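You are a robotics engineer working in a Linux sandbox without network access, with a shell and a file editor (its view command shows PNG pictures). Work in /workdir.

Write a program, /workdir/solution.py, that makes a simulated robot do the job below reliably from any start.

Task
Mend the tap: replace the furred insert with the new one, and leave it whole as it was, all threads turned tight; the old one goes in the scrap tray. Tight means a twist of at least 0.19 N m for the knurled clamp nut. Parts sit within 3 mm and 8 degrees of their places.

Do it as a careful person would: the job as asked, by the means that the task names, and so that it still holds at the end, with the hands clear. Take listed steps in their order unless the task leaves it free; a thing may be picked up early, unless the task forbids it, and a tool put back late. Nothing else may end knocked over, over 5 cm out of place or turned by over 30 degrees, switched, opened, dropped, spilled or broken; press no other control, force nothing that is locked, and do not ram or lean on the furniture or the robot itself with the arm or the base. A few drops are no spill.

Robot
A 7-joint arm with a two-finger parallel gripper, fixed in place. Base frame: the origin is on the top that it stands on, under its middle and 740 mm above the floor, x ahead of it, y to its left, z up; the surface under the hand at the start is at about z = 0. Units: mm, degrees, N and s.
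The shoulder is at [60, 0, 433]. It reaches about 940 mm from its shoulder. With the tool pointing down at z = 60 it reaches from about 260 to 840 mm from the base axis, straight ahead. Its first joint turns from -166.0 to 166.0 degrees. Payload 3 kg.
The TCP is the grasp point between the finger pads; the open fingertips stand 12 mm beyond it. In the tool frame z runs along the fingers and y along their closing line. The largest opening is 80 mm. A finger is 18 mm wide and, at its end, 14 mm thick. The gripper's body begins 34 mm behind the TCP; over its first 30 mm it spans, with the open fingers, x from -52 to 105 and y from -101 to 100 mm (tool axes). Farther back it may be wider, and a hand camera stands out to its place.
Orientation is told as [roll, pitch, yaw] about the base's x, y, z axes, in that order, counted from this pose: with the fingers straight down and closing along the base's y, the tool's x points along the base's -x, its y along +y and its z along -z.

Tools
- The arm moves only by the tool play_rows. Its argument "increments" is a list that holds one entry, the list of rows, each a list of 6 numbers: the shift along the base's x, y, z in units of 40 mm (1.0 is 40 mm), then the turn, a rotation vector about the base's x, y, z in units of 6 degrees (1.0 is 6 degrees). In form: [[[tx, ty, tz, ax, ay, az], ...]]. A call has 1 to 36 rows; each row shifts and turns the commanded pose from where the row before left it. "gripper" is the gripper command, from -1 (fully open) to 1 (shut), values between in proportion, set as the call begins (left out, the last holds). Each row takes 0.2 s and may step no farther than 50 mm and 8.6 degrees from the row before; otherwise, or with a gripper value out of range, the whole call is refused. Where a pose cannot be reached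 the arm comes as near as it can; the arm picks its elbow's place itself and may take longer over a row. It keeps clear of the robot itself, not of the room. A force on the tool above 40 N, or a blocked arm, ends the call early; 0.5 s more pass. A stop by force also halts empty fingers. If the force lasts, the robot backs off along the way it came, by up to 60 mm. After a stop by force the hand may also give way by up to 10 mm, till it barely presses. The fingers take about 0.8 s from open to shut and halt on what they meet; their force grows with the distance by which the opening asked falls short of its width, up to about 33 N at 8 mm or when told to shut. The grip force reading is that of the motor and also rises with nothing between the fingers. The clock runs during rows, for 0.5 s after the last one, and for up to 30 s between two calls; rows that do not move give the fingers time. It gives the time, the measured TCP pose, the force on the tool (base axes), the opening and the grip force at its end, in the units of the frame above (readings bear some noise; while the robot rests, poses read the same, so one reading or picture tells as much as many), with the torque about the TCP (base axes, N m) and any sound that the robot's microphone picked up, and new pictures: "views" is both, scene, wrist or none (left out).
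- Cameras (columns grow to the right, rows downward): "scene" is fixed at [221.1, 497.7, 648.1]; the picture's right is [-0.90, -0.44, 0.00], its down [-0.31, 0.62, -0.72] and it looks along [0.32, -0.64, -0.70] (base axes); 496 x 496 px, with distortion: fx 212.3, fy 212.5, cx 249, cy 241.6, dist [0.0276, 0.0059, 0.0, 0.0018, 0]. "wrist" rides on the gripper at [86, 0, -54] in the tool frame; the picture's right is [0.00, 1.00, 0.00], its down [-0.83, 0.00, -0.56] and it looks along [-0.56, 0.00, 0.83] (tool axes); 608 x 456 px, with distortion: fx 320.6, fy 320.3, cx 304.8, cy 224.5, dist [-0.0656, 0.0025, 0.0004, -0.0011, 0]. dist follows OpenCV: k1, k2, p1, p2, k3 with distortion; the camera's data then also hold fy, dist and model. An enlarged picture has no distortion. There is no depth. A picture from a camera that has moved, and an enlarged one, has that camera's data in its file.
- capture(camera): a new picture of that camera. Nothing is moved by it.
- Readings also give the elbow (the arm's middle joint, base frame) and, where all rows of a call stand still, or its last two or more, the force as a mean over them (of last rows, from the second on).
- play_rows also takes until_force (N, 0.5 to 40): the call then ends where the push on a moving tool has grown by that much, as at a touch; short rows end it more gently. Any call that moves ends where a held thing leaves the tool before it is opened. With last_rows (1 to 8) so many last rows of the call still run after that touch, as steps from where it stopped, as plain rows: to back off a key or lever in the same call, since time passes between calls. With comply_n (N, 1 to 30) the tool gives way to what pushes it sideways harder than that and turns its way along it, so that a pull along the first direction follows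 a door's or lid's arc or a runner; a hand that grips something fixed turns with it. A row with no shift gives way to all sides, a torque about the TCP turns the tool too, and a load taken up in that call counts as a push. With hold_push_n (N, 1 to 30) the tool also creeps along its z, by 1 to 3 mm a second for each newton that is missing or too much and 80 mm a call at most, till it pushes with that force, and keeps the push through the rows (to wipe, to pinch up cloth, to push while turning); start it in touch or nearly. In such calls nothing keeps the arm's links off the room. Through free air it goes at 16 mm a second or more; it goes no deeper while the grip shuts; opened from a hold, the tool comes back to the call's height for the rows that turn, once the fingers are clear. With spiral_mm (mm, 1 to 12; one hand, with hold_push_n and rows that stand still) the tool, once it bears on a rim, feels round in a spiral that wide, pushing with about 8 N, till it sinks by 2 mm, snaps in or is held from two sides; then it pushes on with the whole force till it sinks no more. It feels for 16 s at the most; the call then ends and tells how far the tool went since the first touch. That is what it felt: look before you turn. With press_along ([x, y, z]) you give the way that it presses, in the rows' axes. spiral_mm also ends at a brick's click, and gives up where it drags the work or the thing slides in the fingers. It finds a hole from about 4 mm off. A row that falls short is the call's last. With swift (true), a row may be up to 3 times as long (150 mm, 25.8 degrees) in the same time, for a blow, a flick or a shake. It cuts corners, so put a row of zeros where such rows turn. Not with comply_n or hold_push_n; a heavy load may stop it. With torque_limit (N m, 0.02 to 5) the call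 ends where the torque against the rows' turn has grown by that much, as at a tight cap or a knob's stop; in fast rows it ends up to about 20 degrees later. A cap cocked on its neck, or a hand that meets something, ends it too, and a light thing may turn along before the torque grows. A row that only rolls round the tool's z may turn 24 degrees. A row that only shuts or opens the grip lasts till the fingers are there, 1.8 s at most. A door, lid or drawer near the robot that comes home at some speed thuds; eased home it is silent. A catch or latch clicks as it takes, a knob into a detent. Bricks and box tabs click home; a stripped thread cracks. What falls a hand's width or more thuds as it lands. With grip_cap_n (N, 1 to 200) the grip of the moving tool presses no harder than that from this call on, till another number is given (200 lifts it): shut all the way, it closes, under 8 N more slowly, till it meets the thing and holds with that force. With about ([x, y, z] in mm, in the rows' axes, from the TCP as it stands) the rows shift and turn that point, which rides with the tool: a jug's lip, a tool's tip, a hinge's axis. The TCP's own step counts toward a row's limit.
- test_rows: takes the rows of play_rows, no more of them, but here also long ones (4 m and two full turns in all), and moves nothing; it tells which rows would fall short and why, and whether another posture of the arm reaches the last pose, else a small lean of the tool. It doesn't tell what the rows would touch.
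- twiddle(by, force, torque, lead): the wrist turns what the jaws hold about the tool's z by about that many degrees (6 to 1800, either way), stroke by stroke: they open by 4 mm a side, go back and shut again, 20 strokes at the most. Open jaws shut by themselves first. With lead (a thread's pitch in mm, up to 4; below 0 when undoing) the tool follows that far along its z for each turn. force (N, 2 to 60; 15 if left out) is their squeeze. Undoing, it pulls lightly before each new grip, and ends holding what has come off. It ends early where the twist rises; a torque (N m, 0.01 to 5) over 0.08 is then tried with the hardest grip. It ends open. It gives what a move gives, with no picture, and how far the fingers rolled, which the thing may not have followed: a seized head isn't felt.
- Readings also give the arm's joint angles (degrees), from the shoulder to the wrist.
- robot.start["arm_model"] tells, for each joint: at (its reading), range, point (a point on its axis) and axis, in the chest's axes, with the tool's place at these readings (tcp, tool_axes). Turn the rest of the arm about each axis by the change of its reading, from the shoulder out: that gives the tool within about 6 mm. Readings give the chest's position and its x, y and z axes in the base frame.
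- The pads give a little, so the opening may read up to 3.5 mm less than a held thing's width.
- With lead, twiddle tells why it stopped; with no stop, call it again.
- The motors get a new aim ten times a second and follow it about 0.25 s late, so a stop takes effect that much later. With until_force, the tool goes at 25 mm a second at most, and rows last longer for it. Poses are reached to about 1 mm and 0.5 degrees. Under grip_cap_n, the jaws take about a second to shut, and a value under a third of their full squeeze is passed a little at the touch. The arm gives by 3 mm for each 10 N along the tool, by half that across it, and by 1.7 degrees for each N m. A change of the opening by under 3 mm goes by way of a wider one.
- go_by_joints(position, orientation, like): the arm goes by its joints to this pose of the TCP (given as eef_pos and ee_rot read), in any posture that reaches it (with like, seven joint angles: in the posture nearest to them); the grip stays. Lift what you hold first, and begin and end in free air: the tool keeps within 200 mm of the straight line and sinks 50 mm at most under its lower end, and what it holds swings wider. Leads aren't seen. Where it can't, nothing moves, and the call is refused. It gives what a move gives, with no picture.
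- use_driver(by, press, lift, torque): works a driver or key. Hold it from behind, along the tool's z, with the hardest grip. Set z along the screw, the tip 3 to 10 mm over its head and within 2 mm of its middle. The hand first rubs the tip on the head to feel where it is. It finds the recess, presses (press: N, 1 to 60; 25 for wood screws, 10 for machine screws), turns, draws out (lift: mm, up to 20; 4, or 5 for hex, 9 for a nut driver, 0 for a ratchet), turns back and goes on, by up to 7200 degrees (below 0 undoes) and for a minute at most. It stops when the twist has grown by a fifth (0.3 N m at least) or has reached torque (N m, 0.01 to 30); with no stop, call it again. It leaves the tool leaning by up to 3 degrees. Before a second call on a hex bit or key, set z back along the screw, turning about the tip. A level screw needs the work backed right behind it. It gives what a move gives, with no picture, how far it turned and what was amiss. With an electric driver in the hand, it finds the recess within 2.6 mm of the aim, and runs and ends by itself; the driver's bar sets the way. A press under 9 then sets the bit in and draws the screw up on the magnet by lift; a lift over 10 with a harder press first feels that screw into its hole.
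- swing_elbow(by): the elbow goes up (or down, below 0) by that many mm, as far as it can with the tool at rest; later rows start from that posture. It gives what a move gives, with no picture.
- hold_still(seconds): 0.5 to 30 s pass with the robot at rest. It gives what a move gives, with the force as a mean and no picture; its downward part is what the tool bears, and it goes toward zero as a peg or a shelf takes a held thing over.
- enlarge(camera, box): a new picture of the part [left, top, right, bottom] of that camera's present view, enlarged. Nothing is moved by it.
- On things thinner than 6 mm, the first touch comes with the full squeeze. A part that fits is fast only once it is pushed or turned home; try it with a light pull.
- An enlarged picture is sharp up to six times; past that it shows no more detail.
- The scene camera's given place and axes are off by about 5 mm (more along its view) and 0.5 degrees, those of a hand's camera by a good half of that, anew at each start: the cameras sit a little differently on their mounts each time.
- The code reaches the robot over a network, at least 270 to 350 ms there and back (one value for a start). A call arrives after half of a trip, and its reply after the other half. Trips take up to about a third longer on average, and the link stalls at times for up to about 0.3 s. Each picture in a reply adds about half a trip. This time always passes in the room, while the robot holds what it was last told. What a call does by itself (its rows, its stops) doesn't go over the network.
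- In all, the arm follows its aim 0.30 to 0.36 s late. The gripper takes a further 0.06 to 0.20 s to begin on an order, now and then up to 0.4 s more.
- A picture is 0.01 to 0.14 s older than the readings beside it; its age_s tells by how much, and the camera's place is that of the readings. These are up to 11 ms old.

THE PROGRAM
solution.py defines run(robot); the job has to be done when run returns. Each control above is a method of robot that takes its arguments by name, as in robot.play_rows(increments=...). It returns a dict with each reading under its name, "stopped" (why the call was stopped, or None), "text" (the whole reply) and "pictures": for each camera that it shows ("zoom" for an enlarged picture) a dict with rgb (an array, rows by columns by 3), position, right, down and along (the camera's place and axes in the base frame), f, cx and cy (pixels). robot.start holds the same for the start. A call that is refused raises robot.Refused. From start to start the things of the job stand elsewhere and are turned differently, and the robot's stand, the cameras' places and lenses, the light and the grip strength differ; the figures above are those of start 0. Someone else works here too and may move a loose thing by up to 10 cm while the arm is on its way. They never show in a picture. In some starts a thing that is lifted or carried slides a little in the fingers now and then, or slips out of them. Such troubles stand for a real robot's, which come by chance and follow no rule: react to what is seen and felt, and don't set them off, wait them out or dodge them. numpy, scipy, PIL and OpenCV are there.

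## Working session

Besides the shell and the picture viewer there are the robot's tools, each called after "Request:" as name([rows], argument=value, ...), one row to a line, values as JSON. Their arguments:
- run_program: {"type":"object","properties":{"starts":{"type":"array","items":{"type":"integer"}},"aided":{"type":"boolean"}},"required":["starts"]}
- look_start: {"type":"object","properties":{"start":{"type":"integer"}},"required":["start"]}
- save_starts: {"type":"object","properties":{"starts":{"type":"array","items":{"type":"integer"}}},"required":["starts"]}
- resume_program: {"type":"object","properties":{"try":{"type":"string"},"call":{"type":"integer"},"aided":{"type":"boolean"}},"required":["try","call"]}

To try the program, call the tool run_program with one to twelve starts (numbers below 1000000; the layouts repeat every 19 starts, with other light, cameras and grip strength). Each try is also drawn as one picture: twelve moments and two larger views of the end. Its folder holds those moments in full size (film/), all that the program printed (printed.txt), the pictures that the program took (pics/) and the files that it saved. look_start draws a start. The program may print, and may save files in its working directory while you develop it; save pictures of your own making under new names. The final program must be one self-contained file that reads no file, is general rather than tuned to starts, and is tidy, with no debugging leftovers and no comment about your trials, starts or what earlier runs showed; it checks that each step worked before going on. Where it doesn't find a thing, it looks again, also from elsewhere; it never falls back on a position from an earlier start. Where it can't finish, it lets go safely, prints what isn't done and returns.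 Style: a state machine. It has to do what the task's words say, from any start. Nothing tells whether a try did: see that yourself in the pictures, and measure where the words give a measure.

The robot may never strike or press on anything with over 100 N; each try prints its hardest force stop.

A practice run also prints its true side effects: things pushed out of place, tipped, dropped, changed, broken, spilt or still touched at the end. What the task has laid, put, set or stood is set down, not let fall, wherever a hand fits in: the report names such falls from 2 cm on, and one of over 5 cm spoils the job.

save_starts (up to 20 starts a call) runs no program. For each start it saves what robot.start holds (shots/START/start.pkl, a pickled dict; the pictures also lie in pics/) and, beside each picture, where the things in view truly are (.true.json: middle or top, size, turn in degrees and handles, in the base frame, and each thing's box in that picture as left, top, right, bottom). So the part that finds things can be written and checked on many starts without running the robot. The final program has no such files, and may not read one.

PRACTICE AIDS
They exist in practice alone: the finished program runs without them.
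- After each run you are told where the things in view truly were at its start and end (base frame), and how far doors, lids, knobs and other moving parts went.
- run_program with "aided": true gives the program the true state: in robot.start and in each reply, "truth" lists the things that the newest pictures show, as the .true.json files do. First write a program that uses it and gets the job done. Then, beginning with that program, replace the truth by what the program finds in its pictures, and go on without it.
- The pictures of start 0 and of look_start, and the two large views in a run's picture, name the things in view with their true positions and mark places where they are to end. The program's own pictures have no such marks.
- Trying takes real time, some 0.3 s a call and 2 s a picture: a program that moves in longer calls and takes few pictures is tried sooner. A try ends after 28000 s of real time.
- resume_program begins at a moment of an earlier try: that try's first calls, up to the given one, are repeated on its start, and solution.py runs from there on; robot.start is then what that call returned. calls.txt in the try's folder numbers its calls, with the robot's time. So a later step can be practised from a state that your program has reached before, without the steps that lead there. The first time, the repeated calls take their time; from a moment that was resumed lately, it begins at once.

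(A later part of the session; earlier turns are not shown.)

```bash
cd /workdir; wc -l src/*.py; cat src/a_geometry.py src/b_things.py
```

```text
  173 src/a_geometry.py
  101 src/b_things.py
  344 src/c_vision.py
  259 src/d_arm.py
  271 src/e_bench.py
  449 src/f_job.py
   83 src/z_dev.py
 1680 total
"""Mends a mixer tap: strips it, swaps the furred insert and builds it up again.

Units are mm, degrees, N and s. Poses are 4 x 4 matrices in the base frame.
"""
import math
from contextlib import suppress
from dataclasses import dataclass, field
from functools import partial
from itertools import chain, islice, product

import cv2
import numpy as np
from numpy.linalg import inv, norm
from scipy import ndimage
from scipy.optimize import least_squares
from scipy.spatial.transform import Rotation


# ---------------------------------------------------------------- geometry

def pose(place=(0, 0, 0), yaw=0.0, pitch=0.0, roll=0.0):
    matrix = np.eye(4)
    matrix[:3, :3] = Rotation.from_euler("xyz", [roll, pitch, yaw], degrees=True).as_matrix()
    matrix[:len(place), 3] = place
    return matrix


def nudge(change):
    """The pose made of a shift and a rotation vector in degrees."""
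    matrix = pose(change[:3])
    matrix[:3, :3] = Rotation.from_rotvec(change[3:], degrees=True).as_matrix()
    return matrix


def jogged(matrix, change):
    """A pose shifted and turned on the spot, in the base's axes."""
    return nudge(np.r_[matrix[:3, 3] + change[:3], change[3:]]) @ moved_to(matrix, (0, 0, 0))


def raised(matrix, z):
    return pose((0, 0, z)) @ matrix


def moved_to(matrix, place):
    moved = matrix.copy()
    moved[:len(place), 3] = place
    return moved


def apart(a, b):
    """The level distance between two poses."""
    return norm(a[:2, 3] - b[:2, 3])


def apply(matrix, points):
    return np.asarray(points, float) @ matrix[:3, :3].T + matrix[:3, 3]


def wrap(angle, period=360.0):
    return (angle + period / 2) % period - period / 2


def yaw_of(matrix):
    return math.degrees(math.atan2(matrix[1, 0], matrix[0, 0]))


def tilt_of(matrix):
    return math.degrees(math.acos(np.clip(matrix[2, 2], -1, 1)))


def heading(angle):
    return np.array([math.cos(math.radians(angle)), math.sin(math.radians(angle))])


def circle(radius, z, x=0.0, y=0.0):
    """Points of a level circle, each with its tangent."""
    a = np.linspace(0, 2 * np.pi, int(np.clip(3 * radius, 12, 64)), endpoint=False)
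    c, s = np.cos(a), np.sin(a)
    return np.c_[x + radius * c, y + radius * s, z + 0 * a, -s, c, 0 * a]


def line(start, end, spacing=2.0):
    """Points of a straight edge, each with its tangent."""
    start, end = np.array(start, float), np.array(end, float)
    length = norm(end - start)
    share = np.linspace(0, 1, int(np.clip(length / spacing, 5, 40)) + 2)[1:-1, None]
    return np.hstack([start + share * (end - start), 0 * share + (end - start) / length])


def rectangle(x0, x1, y, z, corner=0.0, spacing=2.0):
    """The four sides of a level rectangle, without its rounded corners."""
    return [line((x0 + corner, -y, z), (x1 - corner, -y, z), spacing),
            line((x1, corner - y, z), (x1, y - corner, z), spacing),
            line((x1 - corner, y, z), (x0 + corner, y, z), spacing),
            line((x0, y - corner, z), (x0, corner - y, z), spacing)]


def posts(x, y, z0, z1):
    """The four upright edges of a block."""
    return [line((i * x, j * y, z0), (i * x, j * y, z1)) for i in (-1, 1) for j in (-1, 1)]


class Shape:
    """A thing's look: its sharp edges, and the solids that may hide them.

    drums are (radius, bottom, top) about the z axis, blocks (x0, x1, half width, bottom, top).
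    """

    def __init__(self, edges=(), drums=(), blocks=()):
        self.edges, self.drums, self.blocks = list(edges), list(drums), list(blocks)

    def __add__(self, other):
        return Shape(self.edges + other.edges, self.drums + other.drums,
                     self.blocks + other.blocks)

    def raised(self, z):
        return Shape([edge + [0, 0, z, 0, 0, 0] for edge in self.edges],
                     [(r, z0 + z, z1 + z) for r, z0, z1 in self.drums],
                     [(x0, x1, y, z0 + z, z1 + z) for x0, x1, y, z0, z1 in self.blocks])

    def bare(self):
        """The solids alone."""
        return Shape([], self.drums, self.blocks)

    def boxes(self):
        """The solids' bounding boxes, each as two opposite corners."""
        return ([((-r, -r, z0), (r, r, z1)) for r, z0, z1 in self.drums]
                + [((x0, -y, z0), (x1, y, z1)) for x0, x1, y, z0, z1 in self.blocks])

    def outline(self):
        """Points all over the outside."""
        rings = [circle(r, z) for r, z0, z1 in self.drums for z in np.arange(z1, z0, -20)]
        rims = [side for x0, x1, y, _, z1 in self.blocks for side in rectangle(x0, x1, y, z1)]
        return np.vstack(self.edges + rings + rims)[::3, :3]

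    def seen_from(self, eye):
        """The edge points that can be seen from a place, with their tangents."""
        edges = np.vstack(self.edges + self.flanks(eye))
        return edges[~self.hides(edges[:, :3], eye)]

    def flanks(self, eye):
        """The outlines of the drums that are seen from their side."""
        lines = []
        for radius, z0, z1 in self.drums:
            if norm(eye[:2]) > max(1.7 * abs(eye[2] - z1), 2 * radius):
                for side in (-1, 1):
                    angle = math.atan2(eye[1], eye[0]) + side * math.acos(radius / norm(eye[:2]))
                    x, y = radius * math.cos(angle), radius * math.sin(angle)
                    lines.append(line((x, y, z0), (x, y, z1)))
        return lines

    def hides(self, points, eye, skin=0.4):
        ray = eye - points
        ray[np.abs(ray) < 1e-6] = 1e-6

        def span(axis, low, high):
            ends = (np.array([[low + skin], [high - skin]]) - points[:, axis]) / ray[:, axis]
            return ends.min(0), ends.max(0)

        def crossed(*spans):
            enter, leave = zip(*spans)
            return np.maximum(np.max(enter, 0), 0) < np.minimum(np.min(leave, 0), 1)

        hidden = np.zeros(len(points), bool)
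        flat = (ray[:, :2] ** 2).sum(1)
        nearest = -(points[:, :2] * ray[:, :2]).sum(1) / flat
        miss = ((points[:, :2] + nearest[:, None] * ray[:, :2]) ** 2).sum(1)
        for radius, z0, z1 in self.drums:
            half = np.sqrt(np.maximum((radius - skin) ** 2 - miss, 0) / flat)
            hidden |= crossed((nearest - half, nearest + half), span(2, z0, z1))
        for x0, x1, y, z0, z1 in self.blocks:
            hidden |= crossed(span(0, x0, x1), span(1, -y, y), span(2, z0, z1))
        return hidden


# ---------------------------------------------------------------- the things

# The tap's origin is on the table under its column, with x along the spout.
# A part's origin is the middle of its foot.
PLATE = Shape(rectangle(-73.2, 134, 59, 6.7, 3) + [circle(31.8, 12.2)]
              + [circle(6.1, 8.6, x, y) for x in (-60.2, 119.4) for y in (-45, 45)],
              drums=[(28, 8, 87.5)], blocks=[(-73, 134, 59, 0, 6.5), (0, 126, 13.5, 50, 70)])
SPOUT = Shape(rectangle(30, 125, 12.5, 68)[:3])
SEAT = Shape([circle(20.7, 98), circle(18.6, 98.9), circle(27.7, 87.7)], drums=[(20.7, 88, 98)])
INSERT = Shape([circle(17.45, 20.85), circle(17.4, 0), circle(4, 21.3, 0, 10.5),
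                circle(4, 21.3, 0, -10.5)] + rectangle(-7.9, 7.9, 3, 26.9, 0.7)
               + posts(7.9, 3, 21, 27) + rectangle(-3.6, 3.6, 3.6, 0),
               drums=[(17.4, 0, 21)], blocks=[(-7.9, 7.9, 3, 21, 27)])
STEM = Shape(rectangle(-4.93, 4.93, 4.93, 71.2, 0.7) + posts(4.93, 4.93, 50, 70),
             blocks=[(-5, 5, 5, 45, 71.2)])
BOSS = STEM + Shape([circle(11.65, 45.15)], drums=[(11.9, 30, 45)])
COLLAR = Shape([circle(18.95, 0), circle(18.85, 7.35)], drums=[(18.9, 0, 7.3)])
CORE = BOSS + Shape([circle(17.6, 0.5), circle(17.6, 7.1), circle(17.6, 11.8)],
                    drums=[(17.6, 0, 24)])
CARTRIDGE = CORE + COLLAR.raised(23.4)
NUT = Shape([circle(23.95, 0), circle(21.7, 0), circle(23.95, 54.3), circle(23, 55.45),
             circle(13.25, 55.35)], drums=[(23.95, 0, 54.5)])
SHROUD = Shape([circle(27.8, 0), circle(25.3, 0), circle(25.75, 62.35), circle(13.45, 65.35)],
               drums=[(27.8, 0, 57), (25.7, 57, 62.3)])
RING = Shape([circle(16.35, 0), circle(16.45, 7.15), circle(8.65, 8)], drums=[(16.35, 0, 7.2)])
LEVER = Shape([circle(18.7, 0), circle(16.9, 23.85)] + rectangle(20, 90.5, 7.1, 20.4, 1)[:3]
              + rectangle(20, 90, 8.8, 18, 1)[::2],
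              drums=[(18.7, 0, 22)], blocks=[(0, 91, 7.5, 10, 20)])
BODY = sum((SPOUT.raised(z) for z in (-20, -40, -60)), PLATE + SEAT)   # with no room under it
WHOLE = PLATE + SPOUT + SHROUD.raised(88) + RING.raised(156).bare() + LEVER.raised(163)
TRAY = Shape(rectangle(-64.7, 64.7, 54.7, 23, 12) + rectangle(-60.5, 60.5, 50.5, 25, 9))
TRAY_FLOOR = 4.0

# Weights for the logarithms of red, green and blue: on that colour the sum is 1 over the table's.
BLUE = (-4.5, 0.0, 4.5)
GREEN = (-6.0, 12.0, -6.0)


@dataclass(eq=False)
class Thing:
    """A loose thing: its look, how it is held and fitted, and where it is thought to be."""
    name: str
    shape: Shape
    radius: float
    height: float
    period: int = 0       # the turn after which it looks the same; 0 if it is round
    seat: float = 0.0     # the height of its foot as it sits loose in the tap
    mouth: float = 0.0    # the height that its foot must clear on the way in or out
    grip: float = 0.0     # the TCP's height over its foot
    width: float = 0.0    # the opening that holds it there
    waist: float = 0.0    # how far from its foot it is taken when it lies on its side
    crown: float = 0.0    # the height of its foot when it stands on its head
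    handle: float = 0.0   # the room that its handle adds to its radius
    tint: tuple = None
    likeness: float = 0.7  # the share of its edges that a picture must show
    keeps_turn: bool = True  # whether it goes back turned just as it came out
    rest: np.ndarray = field(default_factory=pose)  # how it lies on a level surface
    sag: np.ndarray = field(default_factory=pose)   # from its seat to its place in the whole tap
    pose: np.ndarray = None

    def fitted(self, tap):
        return raised(tap, self.seat) @ self.sag

    def rests(self, rolls):
        """The ways in which it may come to lie, with so many rolls when it is on its side."""
        rolls = np.linspace(0, self.period, rolls if self.period else 1, endpoint=False)
        sides = [pose((0, 0, self.radius), pitch=90) @ pose(yaw=roll)
                 for roll in ((-84, 84) if self.handle else rolls)]
        head = pose((0, 0, self.crown), pitch=180)
        return [self.rest] + sides * bool(self.waist) + [head] * bool(self.crown)

    def middle(self, placed):
        return apply(placed, (0, 0, self.height / 2))

    @property
    def extent(self):
        return self.radius + self.handle

    @property
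    def stands(self):
        return tilt_of(self.pose) < 45


class Things:
    def __init__(self):
        self.lever = Thing("lever", LEVER, 18.7, 26, 360, 164.5, 182, 14.5, 37.4, 12, handle=41,
                           likeness=0.5, rest=pose((0, 0, 2.5), pitch=7), sag=pose(pitch=3))
        self.ring = Thing("heat stop ring", RING, 16.5, 8, 0, 156, 182, 13.5, 31.7, 4)
        self.shroud = Thing("shroud", SHROUD, 28, 66, 0, 88, 182, 63, 55, 44, 65.5, likeness=0.6)
        self.nut = Thing("clamp nut", NUT, 24, 56, 0, 94, 182, 56.5, 47.6, 36, 55.5, likeness=0.6,
                         keeps_turn=False, sag=pose((0, 0, -5)))
        self.collar = Thing("pressure ring", COLLAR, 19, 8, 0, 133.4, 182, 15.5, 37, 4)
        self.cartridge = Thing("cartridge", CARTRIDGE, 18, 72, 90, 110, 116, 46.5, 23.5, 46)
        self.old = Thing("furred insert", INSERT, 17.5, 28, 180, 88, 99, 24.5, 33.6, 10.5, 21)
        self.new = Thing("new insert", INSERT, 17.5, 28, 180, 88, 99, 24.5, 33.6, 10.5, 21,
                         tint=BLUE, keeps_turn=False)
        self.tray = Thing("scrap tray", TRAY, 85, 25, 180, tint=GREEN, likeness=0.4)
        self.stack = [self.lever, self.ring, self.shroud, self.nut, self.cartridge]
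        self.all = self.stack + [self.old, self.new, self.tray]
```

```bash
cd /workdir; cat src/c_vision.py
```

```text
# ---------------------------------------------------------------- vision

# The side views of a finger's tip and of its root: out from the pad, and along the tool.
FINGER_PROFILES = [[(-1, 13), (16, 13), (16, -8), (-1, -8)],
                   [(3, -4), (16, -2), (30, -22), (30, -45), (13, -45), (10, -24)]]
MOUNT_PLAY = np.array([2.8, 2.8, 4.5, 0.3, 0.3, 0.3])   # how far the camera may sit off


class Camera:
    """The hand camera: where it rides on the tool, the error in that, and its colour cast."""

    def __init__(self, picture, tool):
        self.mount = inv(tool) @ self.stated(picture)
        self.lens = picture
        self.table_colour = np.zeros(3)
        self.doubt(np.zeros(6))

    def doubt(self, error):
        """Takes an error as a first guess, of which nothing is known for sure."""
        self.error = error
        self.knowledge = np.diag(MOUNT_PLAY ** -2)

    @staticmethod
    def stated(picture):
        matrix = pose(picture["position"])
        matrix[:3, :3] = np.transpose([picture["right"], picture["down"], picture["along"]])
        return matrix


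def to_pixels(picture, points):
    """Projects points that are given in the camera's own axes."""
    depth = np.maximum(points[..., 2], 1e-3)
    x, y = (np.clip(points[..., i] / depth, -2, 2) for i in (0, 1))
    k1, k2, p1, p2, k3 = picture.get("dist", np.zeros(5))
    r = x * x + y * y
    gain = 1 + r * (k1 + r * (k2 + r * k3))
    x, y = (x * gain + 2 * p1 * x * y + p2 * (r + 2 * x * x),
            y * gain + 2 * p2 * x * y + p1 * (r + 2 * y * y))
    return np.stack([picture["cx"] + picture["f"] * x,
                     picture["cy"] + picture.get("fy", picture["f"]) * y], -1)


def sample(image, pixels, border=cv2.BORDER_CONSTANT):
    pixels = np.asarray(pixels, np.float32)
    return cv2.remap(image, pixels[..., 0], pixels[..., 1], cv2.INTER_LINEAR, borderMode=border)


def slopes(image):
    return [cv2.Scharr(image, cv2.CV_32F, dx, 1 - dx, scale=1 / 32) for dx in (1, 0)]


class View:
    """One picture of the hand camera, with the fingers masked out."""

    def __init__(self, camera, picture, opening):
        self.camera, self.picture = camera, picture
        self.stated = camera.stated(picture)
        self.tool = self.stated @ inv(camera.mount)
        self.rgb = cv2.GaussianBlur(np.asarray(picture["rgb"], np.float32) / 255, (0, 0), 1.0)
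        self.lab = cv2.cvtColor(self.rgb, cv2.COLOR_RGB2Lab)
        self.slopes = slopes(self.lab)
        self.usable = np.zeros(self.rgb.shape[:2], np.uint8)
        self.usable[3:-3, 3:-3] = 1
        for side in (-1, 1):
            for profile in FINGER_PROFILES:
                corners = [(x, side * (opening / 2 + y), z) for y, z in profile for x in (-11, 11)]
                outline = self.project(apply(self.tool, corners)).round().astype(np.int32)
                cv2.fillConvexPoly(self.usable, cv2.convexHull(outline), 0)

    @property
    def frame(self):
        return self.stated @ nudge(self.camera.error)

    @property
    def eye(self):
        return self.frame[:3, 3]

    def project(self, points):
        return to_pixels(self.picture, apply(inv(self.frame), points))

    def shows(self, pixels):
        return sample(self.usable, pixels) > 0

    def colours(self, points):
        """The logarithms of red, green and blue at a grid of points, and which of them show."""
        pixels = self.project(points)
        return np.log(sample(self.rgb, pixels) + 0.016), self.shows(pixels)

    def edge_field(self, points):
        """Edges on a level grid of points: strength and doubled direction as a complex number."""
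        pixels = self.project(points)
        gx, gy = slopes(sample(self.lab, pixels, cv2.BORDER_REPLICATE))
        field = (gx * gx - gy * gy + 2j * gx * gy).sum(-1)
        size = np.sqrt(np.abs(field))
        shown = ndimage.binary_erosion(self.shows(pixels))
        return field / (size + 1e-6) / (size + 2.0) * shown

    def match(self, shape, placed, reach):
        """Pairs a shape's edge points with the picture's edges within reach (mm) of them.

        Gives the points, their pixels, the edge's normal there, a weight, and the pixels to a mm.
        """
        edges = shape.seen_from(apply(inv(placed), self.eye))
        points = apply(placed, edges[:, :3])
        pixels = self.project(points)
        keep = self.shows(pixels[None])[0] if len(edges) else np.zeros(0, bool)
        if keep.sum() < 3:
            return None
        edges, points, pixels = edges[keep], points[keep], pixels[keep]
        along = self.project(apply(placed, edges[:, :3] + 0.1 * edges[:, 3:])) - pixels
        along /= norm(along, axis=1, keepdims=True) + 1e-9
        across = along[:, ::-1] * [1, -1]
        scale = self.picture["f"] / norm(points - self.eye, axis=1)
        width = max(reach * np.median(scale), 2.0)
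        steps = np.arange(-math.ceil(width) - 1, math.ceil(width) + 1.5)
        probes = pixels[:, None] + steps[:, None] * across[:, None]
        gx, gy = (sample(g, probes) for g in self.slopes)
        rise, drift = (norm(gx * d[:, None, :1] + gy * d[:, None, 1:], axis=2)
                       for d in (across, along))
        strength = np.maximum(rise - 2 * drift - 0.15, 0) * self.shows(probes)
        strength = strength / (strength + 1.0)
        before, middle, after = rise[:, :-2], rise[:, 1:-1], rise[:, 2:]
        merit = strength[:, 1:-1] * (middle >= before) * (middle > after)
        index = np.arange(len(edges)), (merit * np.exp(-(steps[1:-1] / width) ** 2)).argmax(1)
        bend = np.minimum(before + after - 2 * middle, -1e-6)[index]
        offset = steps[1:-1][index[1]] + np.clip((before - after)[index] / (2 * bend), -1, 1)
        return edges[:, :3], pixels + offset[:, None] * across, across, merit[index], scale


def search(shape, views, guess, half, cell, turns=(0,), count=1):
    """Tries a shape at every place of a square round a guess; gives the best poses."""
    eye = np.mean([view.eye for view in views], 0)
    edges = shape.seen_from(apply(inv(guess), eye if half < 200 else guess[:3, 3] + [0, 0, 2e3]))
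    edges = edges[np.abs(edges[:, 3:] @ guess[2, :3]) < 0.8]
    edges = edges[::max(1, len(edges) // 160)]
    arms, tangents = edges[:, :3] @ guess[:3, :3].T, edges[:, 3:] @ guess[:3, :3].T
    size = 2 * int(half / cell) + 1
    rim = int(norm(arms[:, :2], axis=1).max() / cell) + 2
    axis = (np.arange(size + 2 * rim) - size // 2 - rim) * cell
    gx, gy = np.meshgrid(axis, axis)
    levels = np.round(arms[:, 2] / cell).astype(int)
    fields = {}
    for level in set(levels):
        grid = np.dstack([gx, gy, 0 * gx + arms[levels == level, 2].mean()]) + guess[:3, 3]
        field = sum(view.edge_field(grid) for view in views)
        fields[level] = [cv2.GaussianBlur(part.astype(np.float32), (0, 0), 0.7)
                         for part in (field.real, field.imag)]
    best, best_turn = np.full((size, size), -np.inf), np.zeros((size, size))
    for turn in turns:
        spin = np.exp(1j * math.radians(turn))
        spots = (arms[:, 0] + 1j * arms[:, 1]) * spin / cell + rim * (1 + 1j)
        facings = -((tangents[:, 0] + 1j * tangents[:, 1]) * spin) ** 2
        score = np.zeros((size, size), np.float32)
        for spot, facing, level in zip(spots, facings, levels):
            i, j = round(spot.imag), round(spot.real)
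            for part, share in zip(fields[level], (facing.real, facing.imag)):
                score += np.float32(share) * part[i:i + size, j:j + size]
        best_turn[score > best] = turn
        best = np.maximum(best, score)
    peaks = np.argwhere(best == ndimage.maximum_filter(best, 7))
    found = []
    for i, j in sorted(peaks, key=lambda peak: -best[tuple(peak)])[:count]:
        placed = pose(yaw=best_turn[i, j]) @ guess
        placed[:3, 3] = guess[:3, 3] + [axis[j + rim], axis[i + rim], 0]
        found.append(placed)
    return found


def refine(shape, views, guess, freedom, reaches=(3, 2, 1.2, 0.8), calibrate=False):
    """Draws a pose onto the edges in the views; gives it and how well they agree (0 to 1).

    freedom holds how far the pose may be off: three shifts and three turns in the base's axes.
    With calibrate, the camera's error is corrected as well.
    """
    camera = views[0].camera
    free = np.flatnonzero(np.r_[freedom, [calibrate] * 6])
    prior = np.zeros((12, 12))
    prior[:6, :6] = np.diag(np.maximum(freedom, 1e-3) ** -2.0)
    prior[6:, 6:] = camera.knowledge
    start = np.r_[np.zeros(6), camera.error]
    state, normal, agreement = start.copy(), prior, 0.0
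    for reach in reaches:
        pairs = [(view, view.match(shape, jogged(guess, state[:6]), reach)) for view in views]
        pairs = [(view, *match) for view, match in pairs if match]
        if not pairs:
            break
        merit, scale = (np.concatenate([pair[i] for pair in pairs]) for i in (4, 5))

        def misses(x):
            placed, eye = jogged(guess, x[:6]), nudge(x[6:])
            return np.concatenate([
                ((to_pixels(view.picture, apply(inv(view.stated @ eye) @ placed, points))
                  - pixels) * across).sum(1) for view, points, pixels, across, _, _ in pairs])

        miss = misses(state)
        jacobian = np.transpose([(misses(state + 0.01 * np.eye(12)[i]) - miss) / 0.01
                                 for i in free])
        noise = np.hypot(0.6, 0.25 * scale)
        step = np.zeros(len(free))
        for _ in range(6):
            left = miss + jacobian @ step
            spread = np.maximum(0.3 * reach * scale, 0.7)
            weight = merit / (1 + (left / spread) ** 2) ** 2 / noise ** 2 / 4
            normal = prior[np.ix_(free, free)] + jacobian.T @ (weight[:, None] * jacobian)
            pull = jacobian.T @ (weight * miss) + (prior @ (state - start))[free]
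            step = -np.linalg.solve(normal, pull)
        state[free] += step
        camera.error = state[6:].copy()
        agreed = (merit > 0.15) & (np.abs(left) < np.hypot(1.0, 0.5 * scale))
        agreement = agreed.sum() / max(len(agreed), 40)
    if calibrate and agreement:
        camera.knowledge = inv(inv(normal)[-6:, -6:])
    return jogged(guess, state[:6]), agreement


def ranked(fits):
    """Tuples in the order of their last entry, the highest first."""
    return sorted(fits, key=lambda fit: -fit[-1])


def colours_on(views, placed, radius, z):
    """The colours that the views show on a circle about a pose."""
    spots = apply(placed, circle(radius, z)[None, :, :3])
    return np.vstack([colours[shown] for colours, shown in (v.colours(spots) for v in views)])


def has_tint(thing, views, placed):
    if thing.tint is None:
        return True
    seen = colours_on(views, placed, 0.7 * thing.radius, 0.75 * thing.height)
    return len(seen) > 0 and np.median((seen - views[0].camera.table_colour) @ thing.tint) > 1


def turns_of(thing, guess, step):
    """The turns about the upright that make a thing at a pose look different."""
    return np.arange(0, 360 if 45 < tilt_of(guess) < 135 else thing.period or 1, step)


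def candidates(thing, views, guesses, half, allowed=lambda placed: True):
    """The poses that a thing may have in a wide square round the guesses, the likeliest first."""
    big = thing.extent > 40
    fits = []
    for guess in guesses:
        turns = turns_of(thing, guess, 5 if big else 15)
        places = search(thing.shape, views, guess, half, 4 if big else 2.5, turns, 100)
        places = (place for place in places if allowed(place) and has_tint(thing, views, place))
        fits += [refine(thing.shape, views, place, [5, 5, 0, 0, 0, 6], (5, 3, 2))
                 for place in islice(places, 6)]
    return [placed for placed, _ in ranked(
        (placed, agreement - apart(placed, guesses[0]) / 2500) for placed, agreement in fits)]


def identify(part, views, guesses, allowed, likeness):
    """A part's pose, however it has fallen, if close views show it near one of the guesses."""
    fits = []
    for guess in guesses:
        turns = turns_of(part, guess, 6)
        for place in search(part.shape, views, guess, 15 + part.height / 2, 1.5, turns, 2):
            if allowed(place) and has_tint(part, views, place):
                placed, agreement = refine(part.shape, views, place, [2, 2, 3, 0, 0, 4])
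                lift = placed[2, 3] - guess[2, 3]
                fits.append((raised(placed, -lift * (abs(lift) < 3.5)), agreement))
    for placed, _ in ranked(fits)[:3]:
        tipped, agreement = refine(part.shape, views, placed, [3, 3, 5, 8, 8, 4], (5, 4, 3, 2, 1.2))
        fits.append((tipped, agreement - 0.06))
    fits = ranked((placed, agreement - tilt_of(placed) / 4000) for placed, agreement in fits)
    return fits[0][0] if fits and fits[0][1] > likeness else None


def turns_near(thing):
    """The turns to try about a thing's expected one."""
    span = min(thing.period / 2, 90 if thing.shape is INSERT else 45)
    return np.arange(-span, span + 1, 3)


def steadied(thing, placed, guess):
    """The cartridge's thin stem tells its turn only roughly, so a small change is not believed."""
    change = wrap(yaw_of(placed) - yaw_of(guess))
    return placed @ pose(yaw=-change) if thing.period == 90 and abs(change) < 6 else placed


def locate(thing, view, guess, half):
    """A standing thing's pose, if the view shows it within half (mm) of a guess."""
    freedom = [2, 2, 0, 0, 0, 5 * bool(thing.period)]
    places = search(thing.shape, [view], guess, half, max(1, half / 15), turns_near(thing), 2)
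    fits = [refine(thing.shape, [view], place, freedom) for place in places + [guess]]
    placed, agreement = max(fits, key=lambda fit: fit[1] - 0.01 * apart(fit[0], guess))
    if agreement < thing.likeness or not has_tint(thing, [view], placed):
        return None
    return steadied(thing, placed, guess)


def locate_held(part, view, guess):
    """A part's pose between the fingers, where it may have turned, sunk or tipped."""
    freedom = np.array([2, 2, 1.5, 0, 0, 5.0 * bool(part.period)])
    place = search(part.shape, [view], guess, 4, 0.5, turns_near(part))[0]
    placed, agreement = refine(part.shape, [view], place, freedom)
    tipped, better = refine(part.shape, [view], placed, freedom + [1, 1, 0, 4, 4, 0])
    if part.shape is LEVER or (tilt_of(inv(placed) @ tipped) > 3 and better > agreement + 0.05):
        placed, agreement = tipped, better
    return steadied(part, placed, guess) if agreement >= part.likeness - 0.15 else None


def find_taps(views, centre, half):
    """The poses that the whole tap may have, each with its agreement, the likeliest first."""
    places = search(WHOLE, views, pose(centre[:2]), half, 5, np.arange(0, 360, 4), 3)
    return ranked(refine(WHOLE, views, place, [8, 8, 3, 0, 0, 5], (8, 5, 3)) for place in places)


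def fit_tap(views, guess):
    """The whole tap's pose and agreement; corrects the camera's error on it."""
    views[0].camera.doubt(views[0].camera.error)
    return refine(WHOLE, views, guess, [20, 20, 0, 0, 0, 10], (8, 6, 4, 3, 3, 2, 1.2), True)


def reconcile(views, centre):
    """Finds the tap in each view alone, and the pose and camera error that fit them all."""
    views[0].camera.doubt(np.zeros(6))
    sights = ranked((view, *find_taps([view], centre, 90)[0]) for view in views)
    corners = [(-73, -59, 0), (134, 59, 0), (0, 0, 180)]

    def misses(x):
        gaps = [apply(view.stated @ nudge(x[3:]) @ inv(view.stated) @ seen, corners)
                - apply(pose(x[:2], x[2]), corners) for view, seen, _ in sights]
        return np.r_[np.ravel(gaps), x[3:] / MOUNT_PLAY]

    best = sights[0][1]
    x = least_squares(misses, np.r_[best[:2, 3], yaw_of(best), np.zeros(6)], loss="cauchy",
                      f_scale=4).x
    views[0].camera.doubt(x[3:])
    return pose(x[:2], x[2])


def cluttered(views, grid):
    """Which points of a grid on the table show something other than the bare top."""
    colours, shown = (np.array(x) for x in zip(*(view.colours(grid) for view in views)))
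    inner = norm(grid - grid.mean((0, 1)), axis=2) < 300
    red, green, blue = np.moveaxis(colours, -1, 0)
    redness, blueness, light = (x - np.median(x[shown & inner])
                                for x in (red - green, blue - green, green))
    bare = shown & (np.abs(redness) < 0.07) & (-0.2 < blueness) & (blueness < 0.045)
    return (bare & (light > -0.5)).sum(0) <= 0.55 * shown.sum(0)
```

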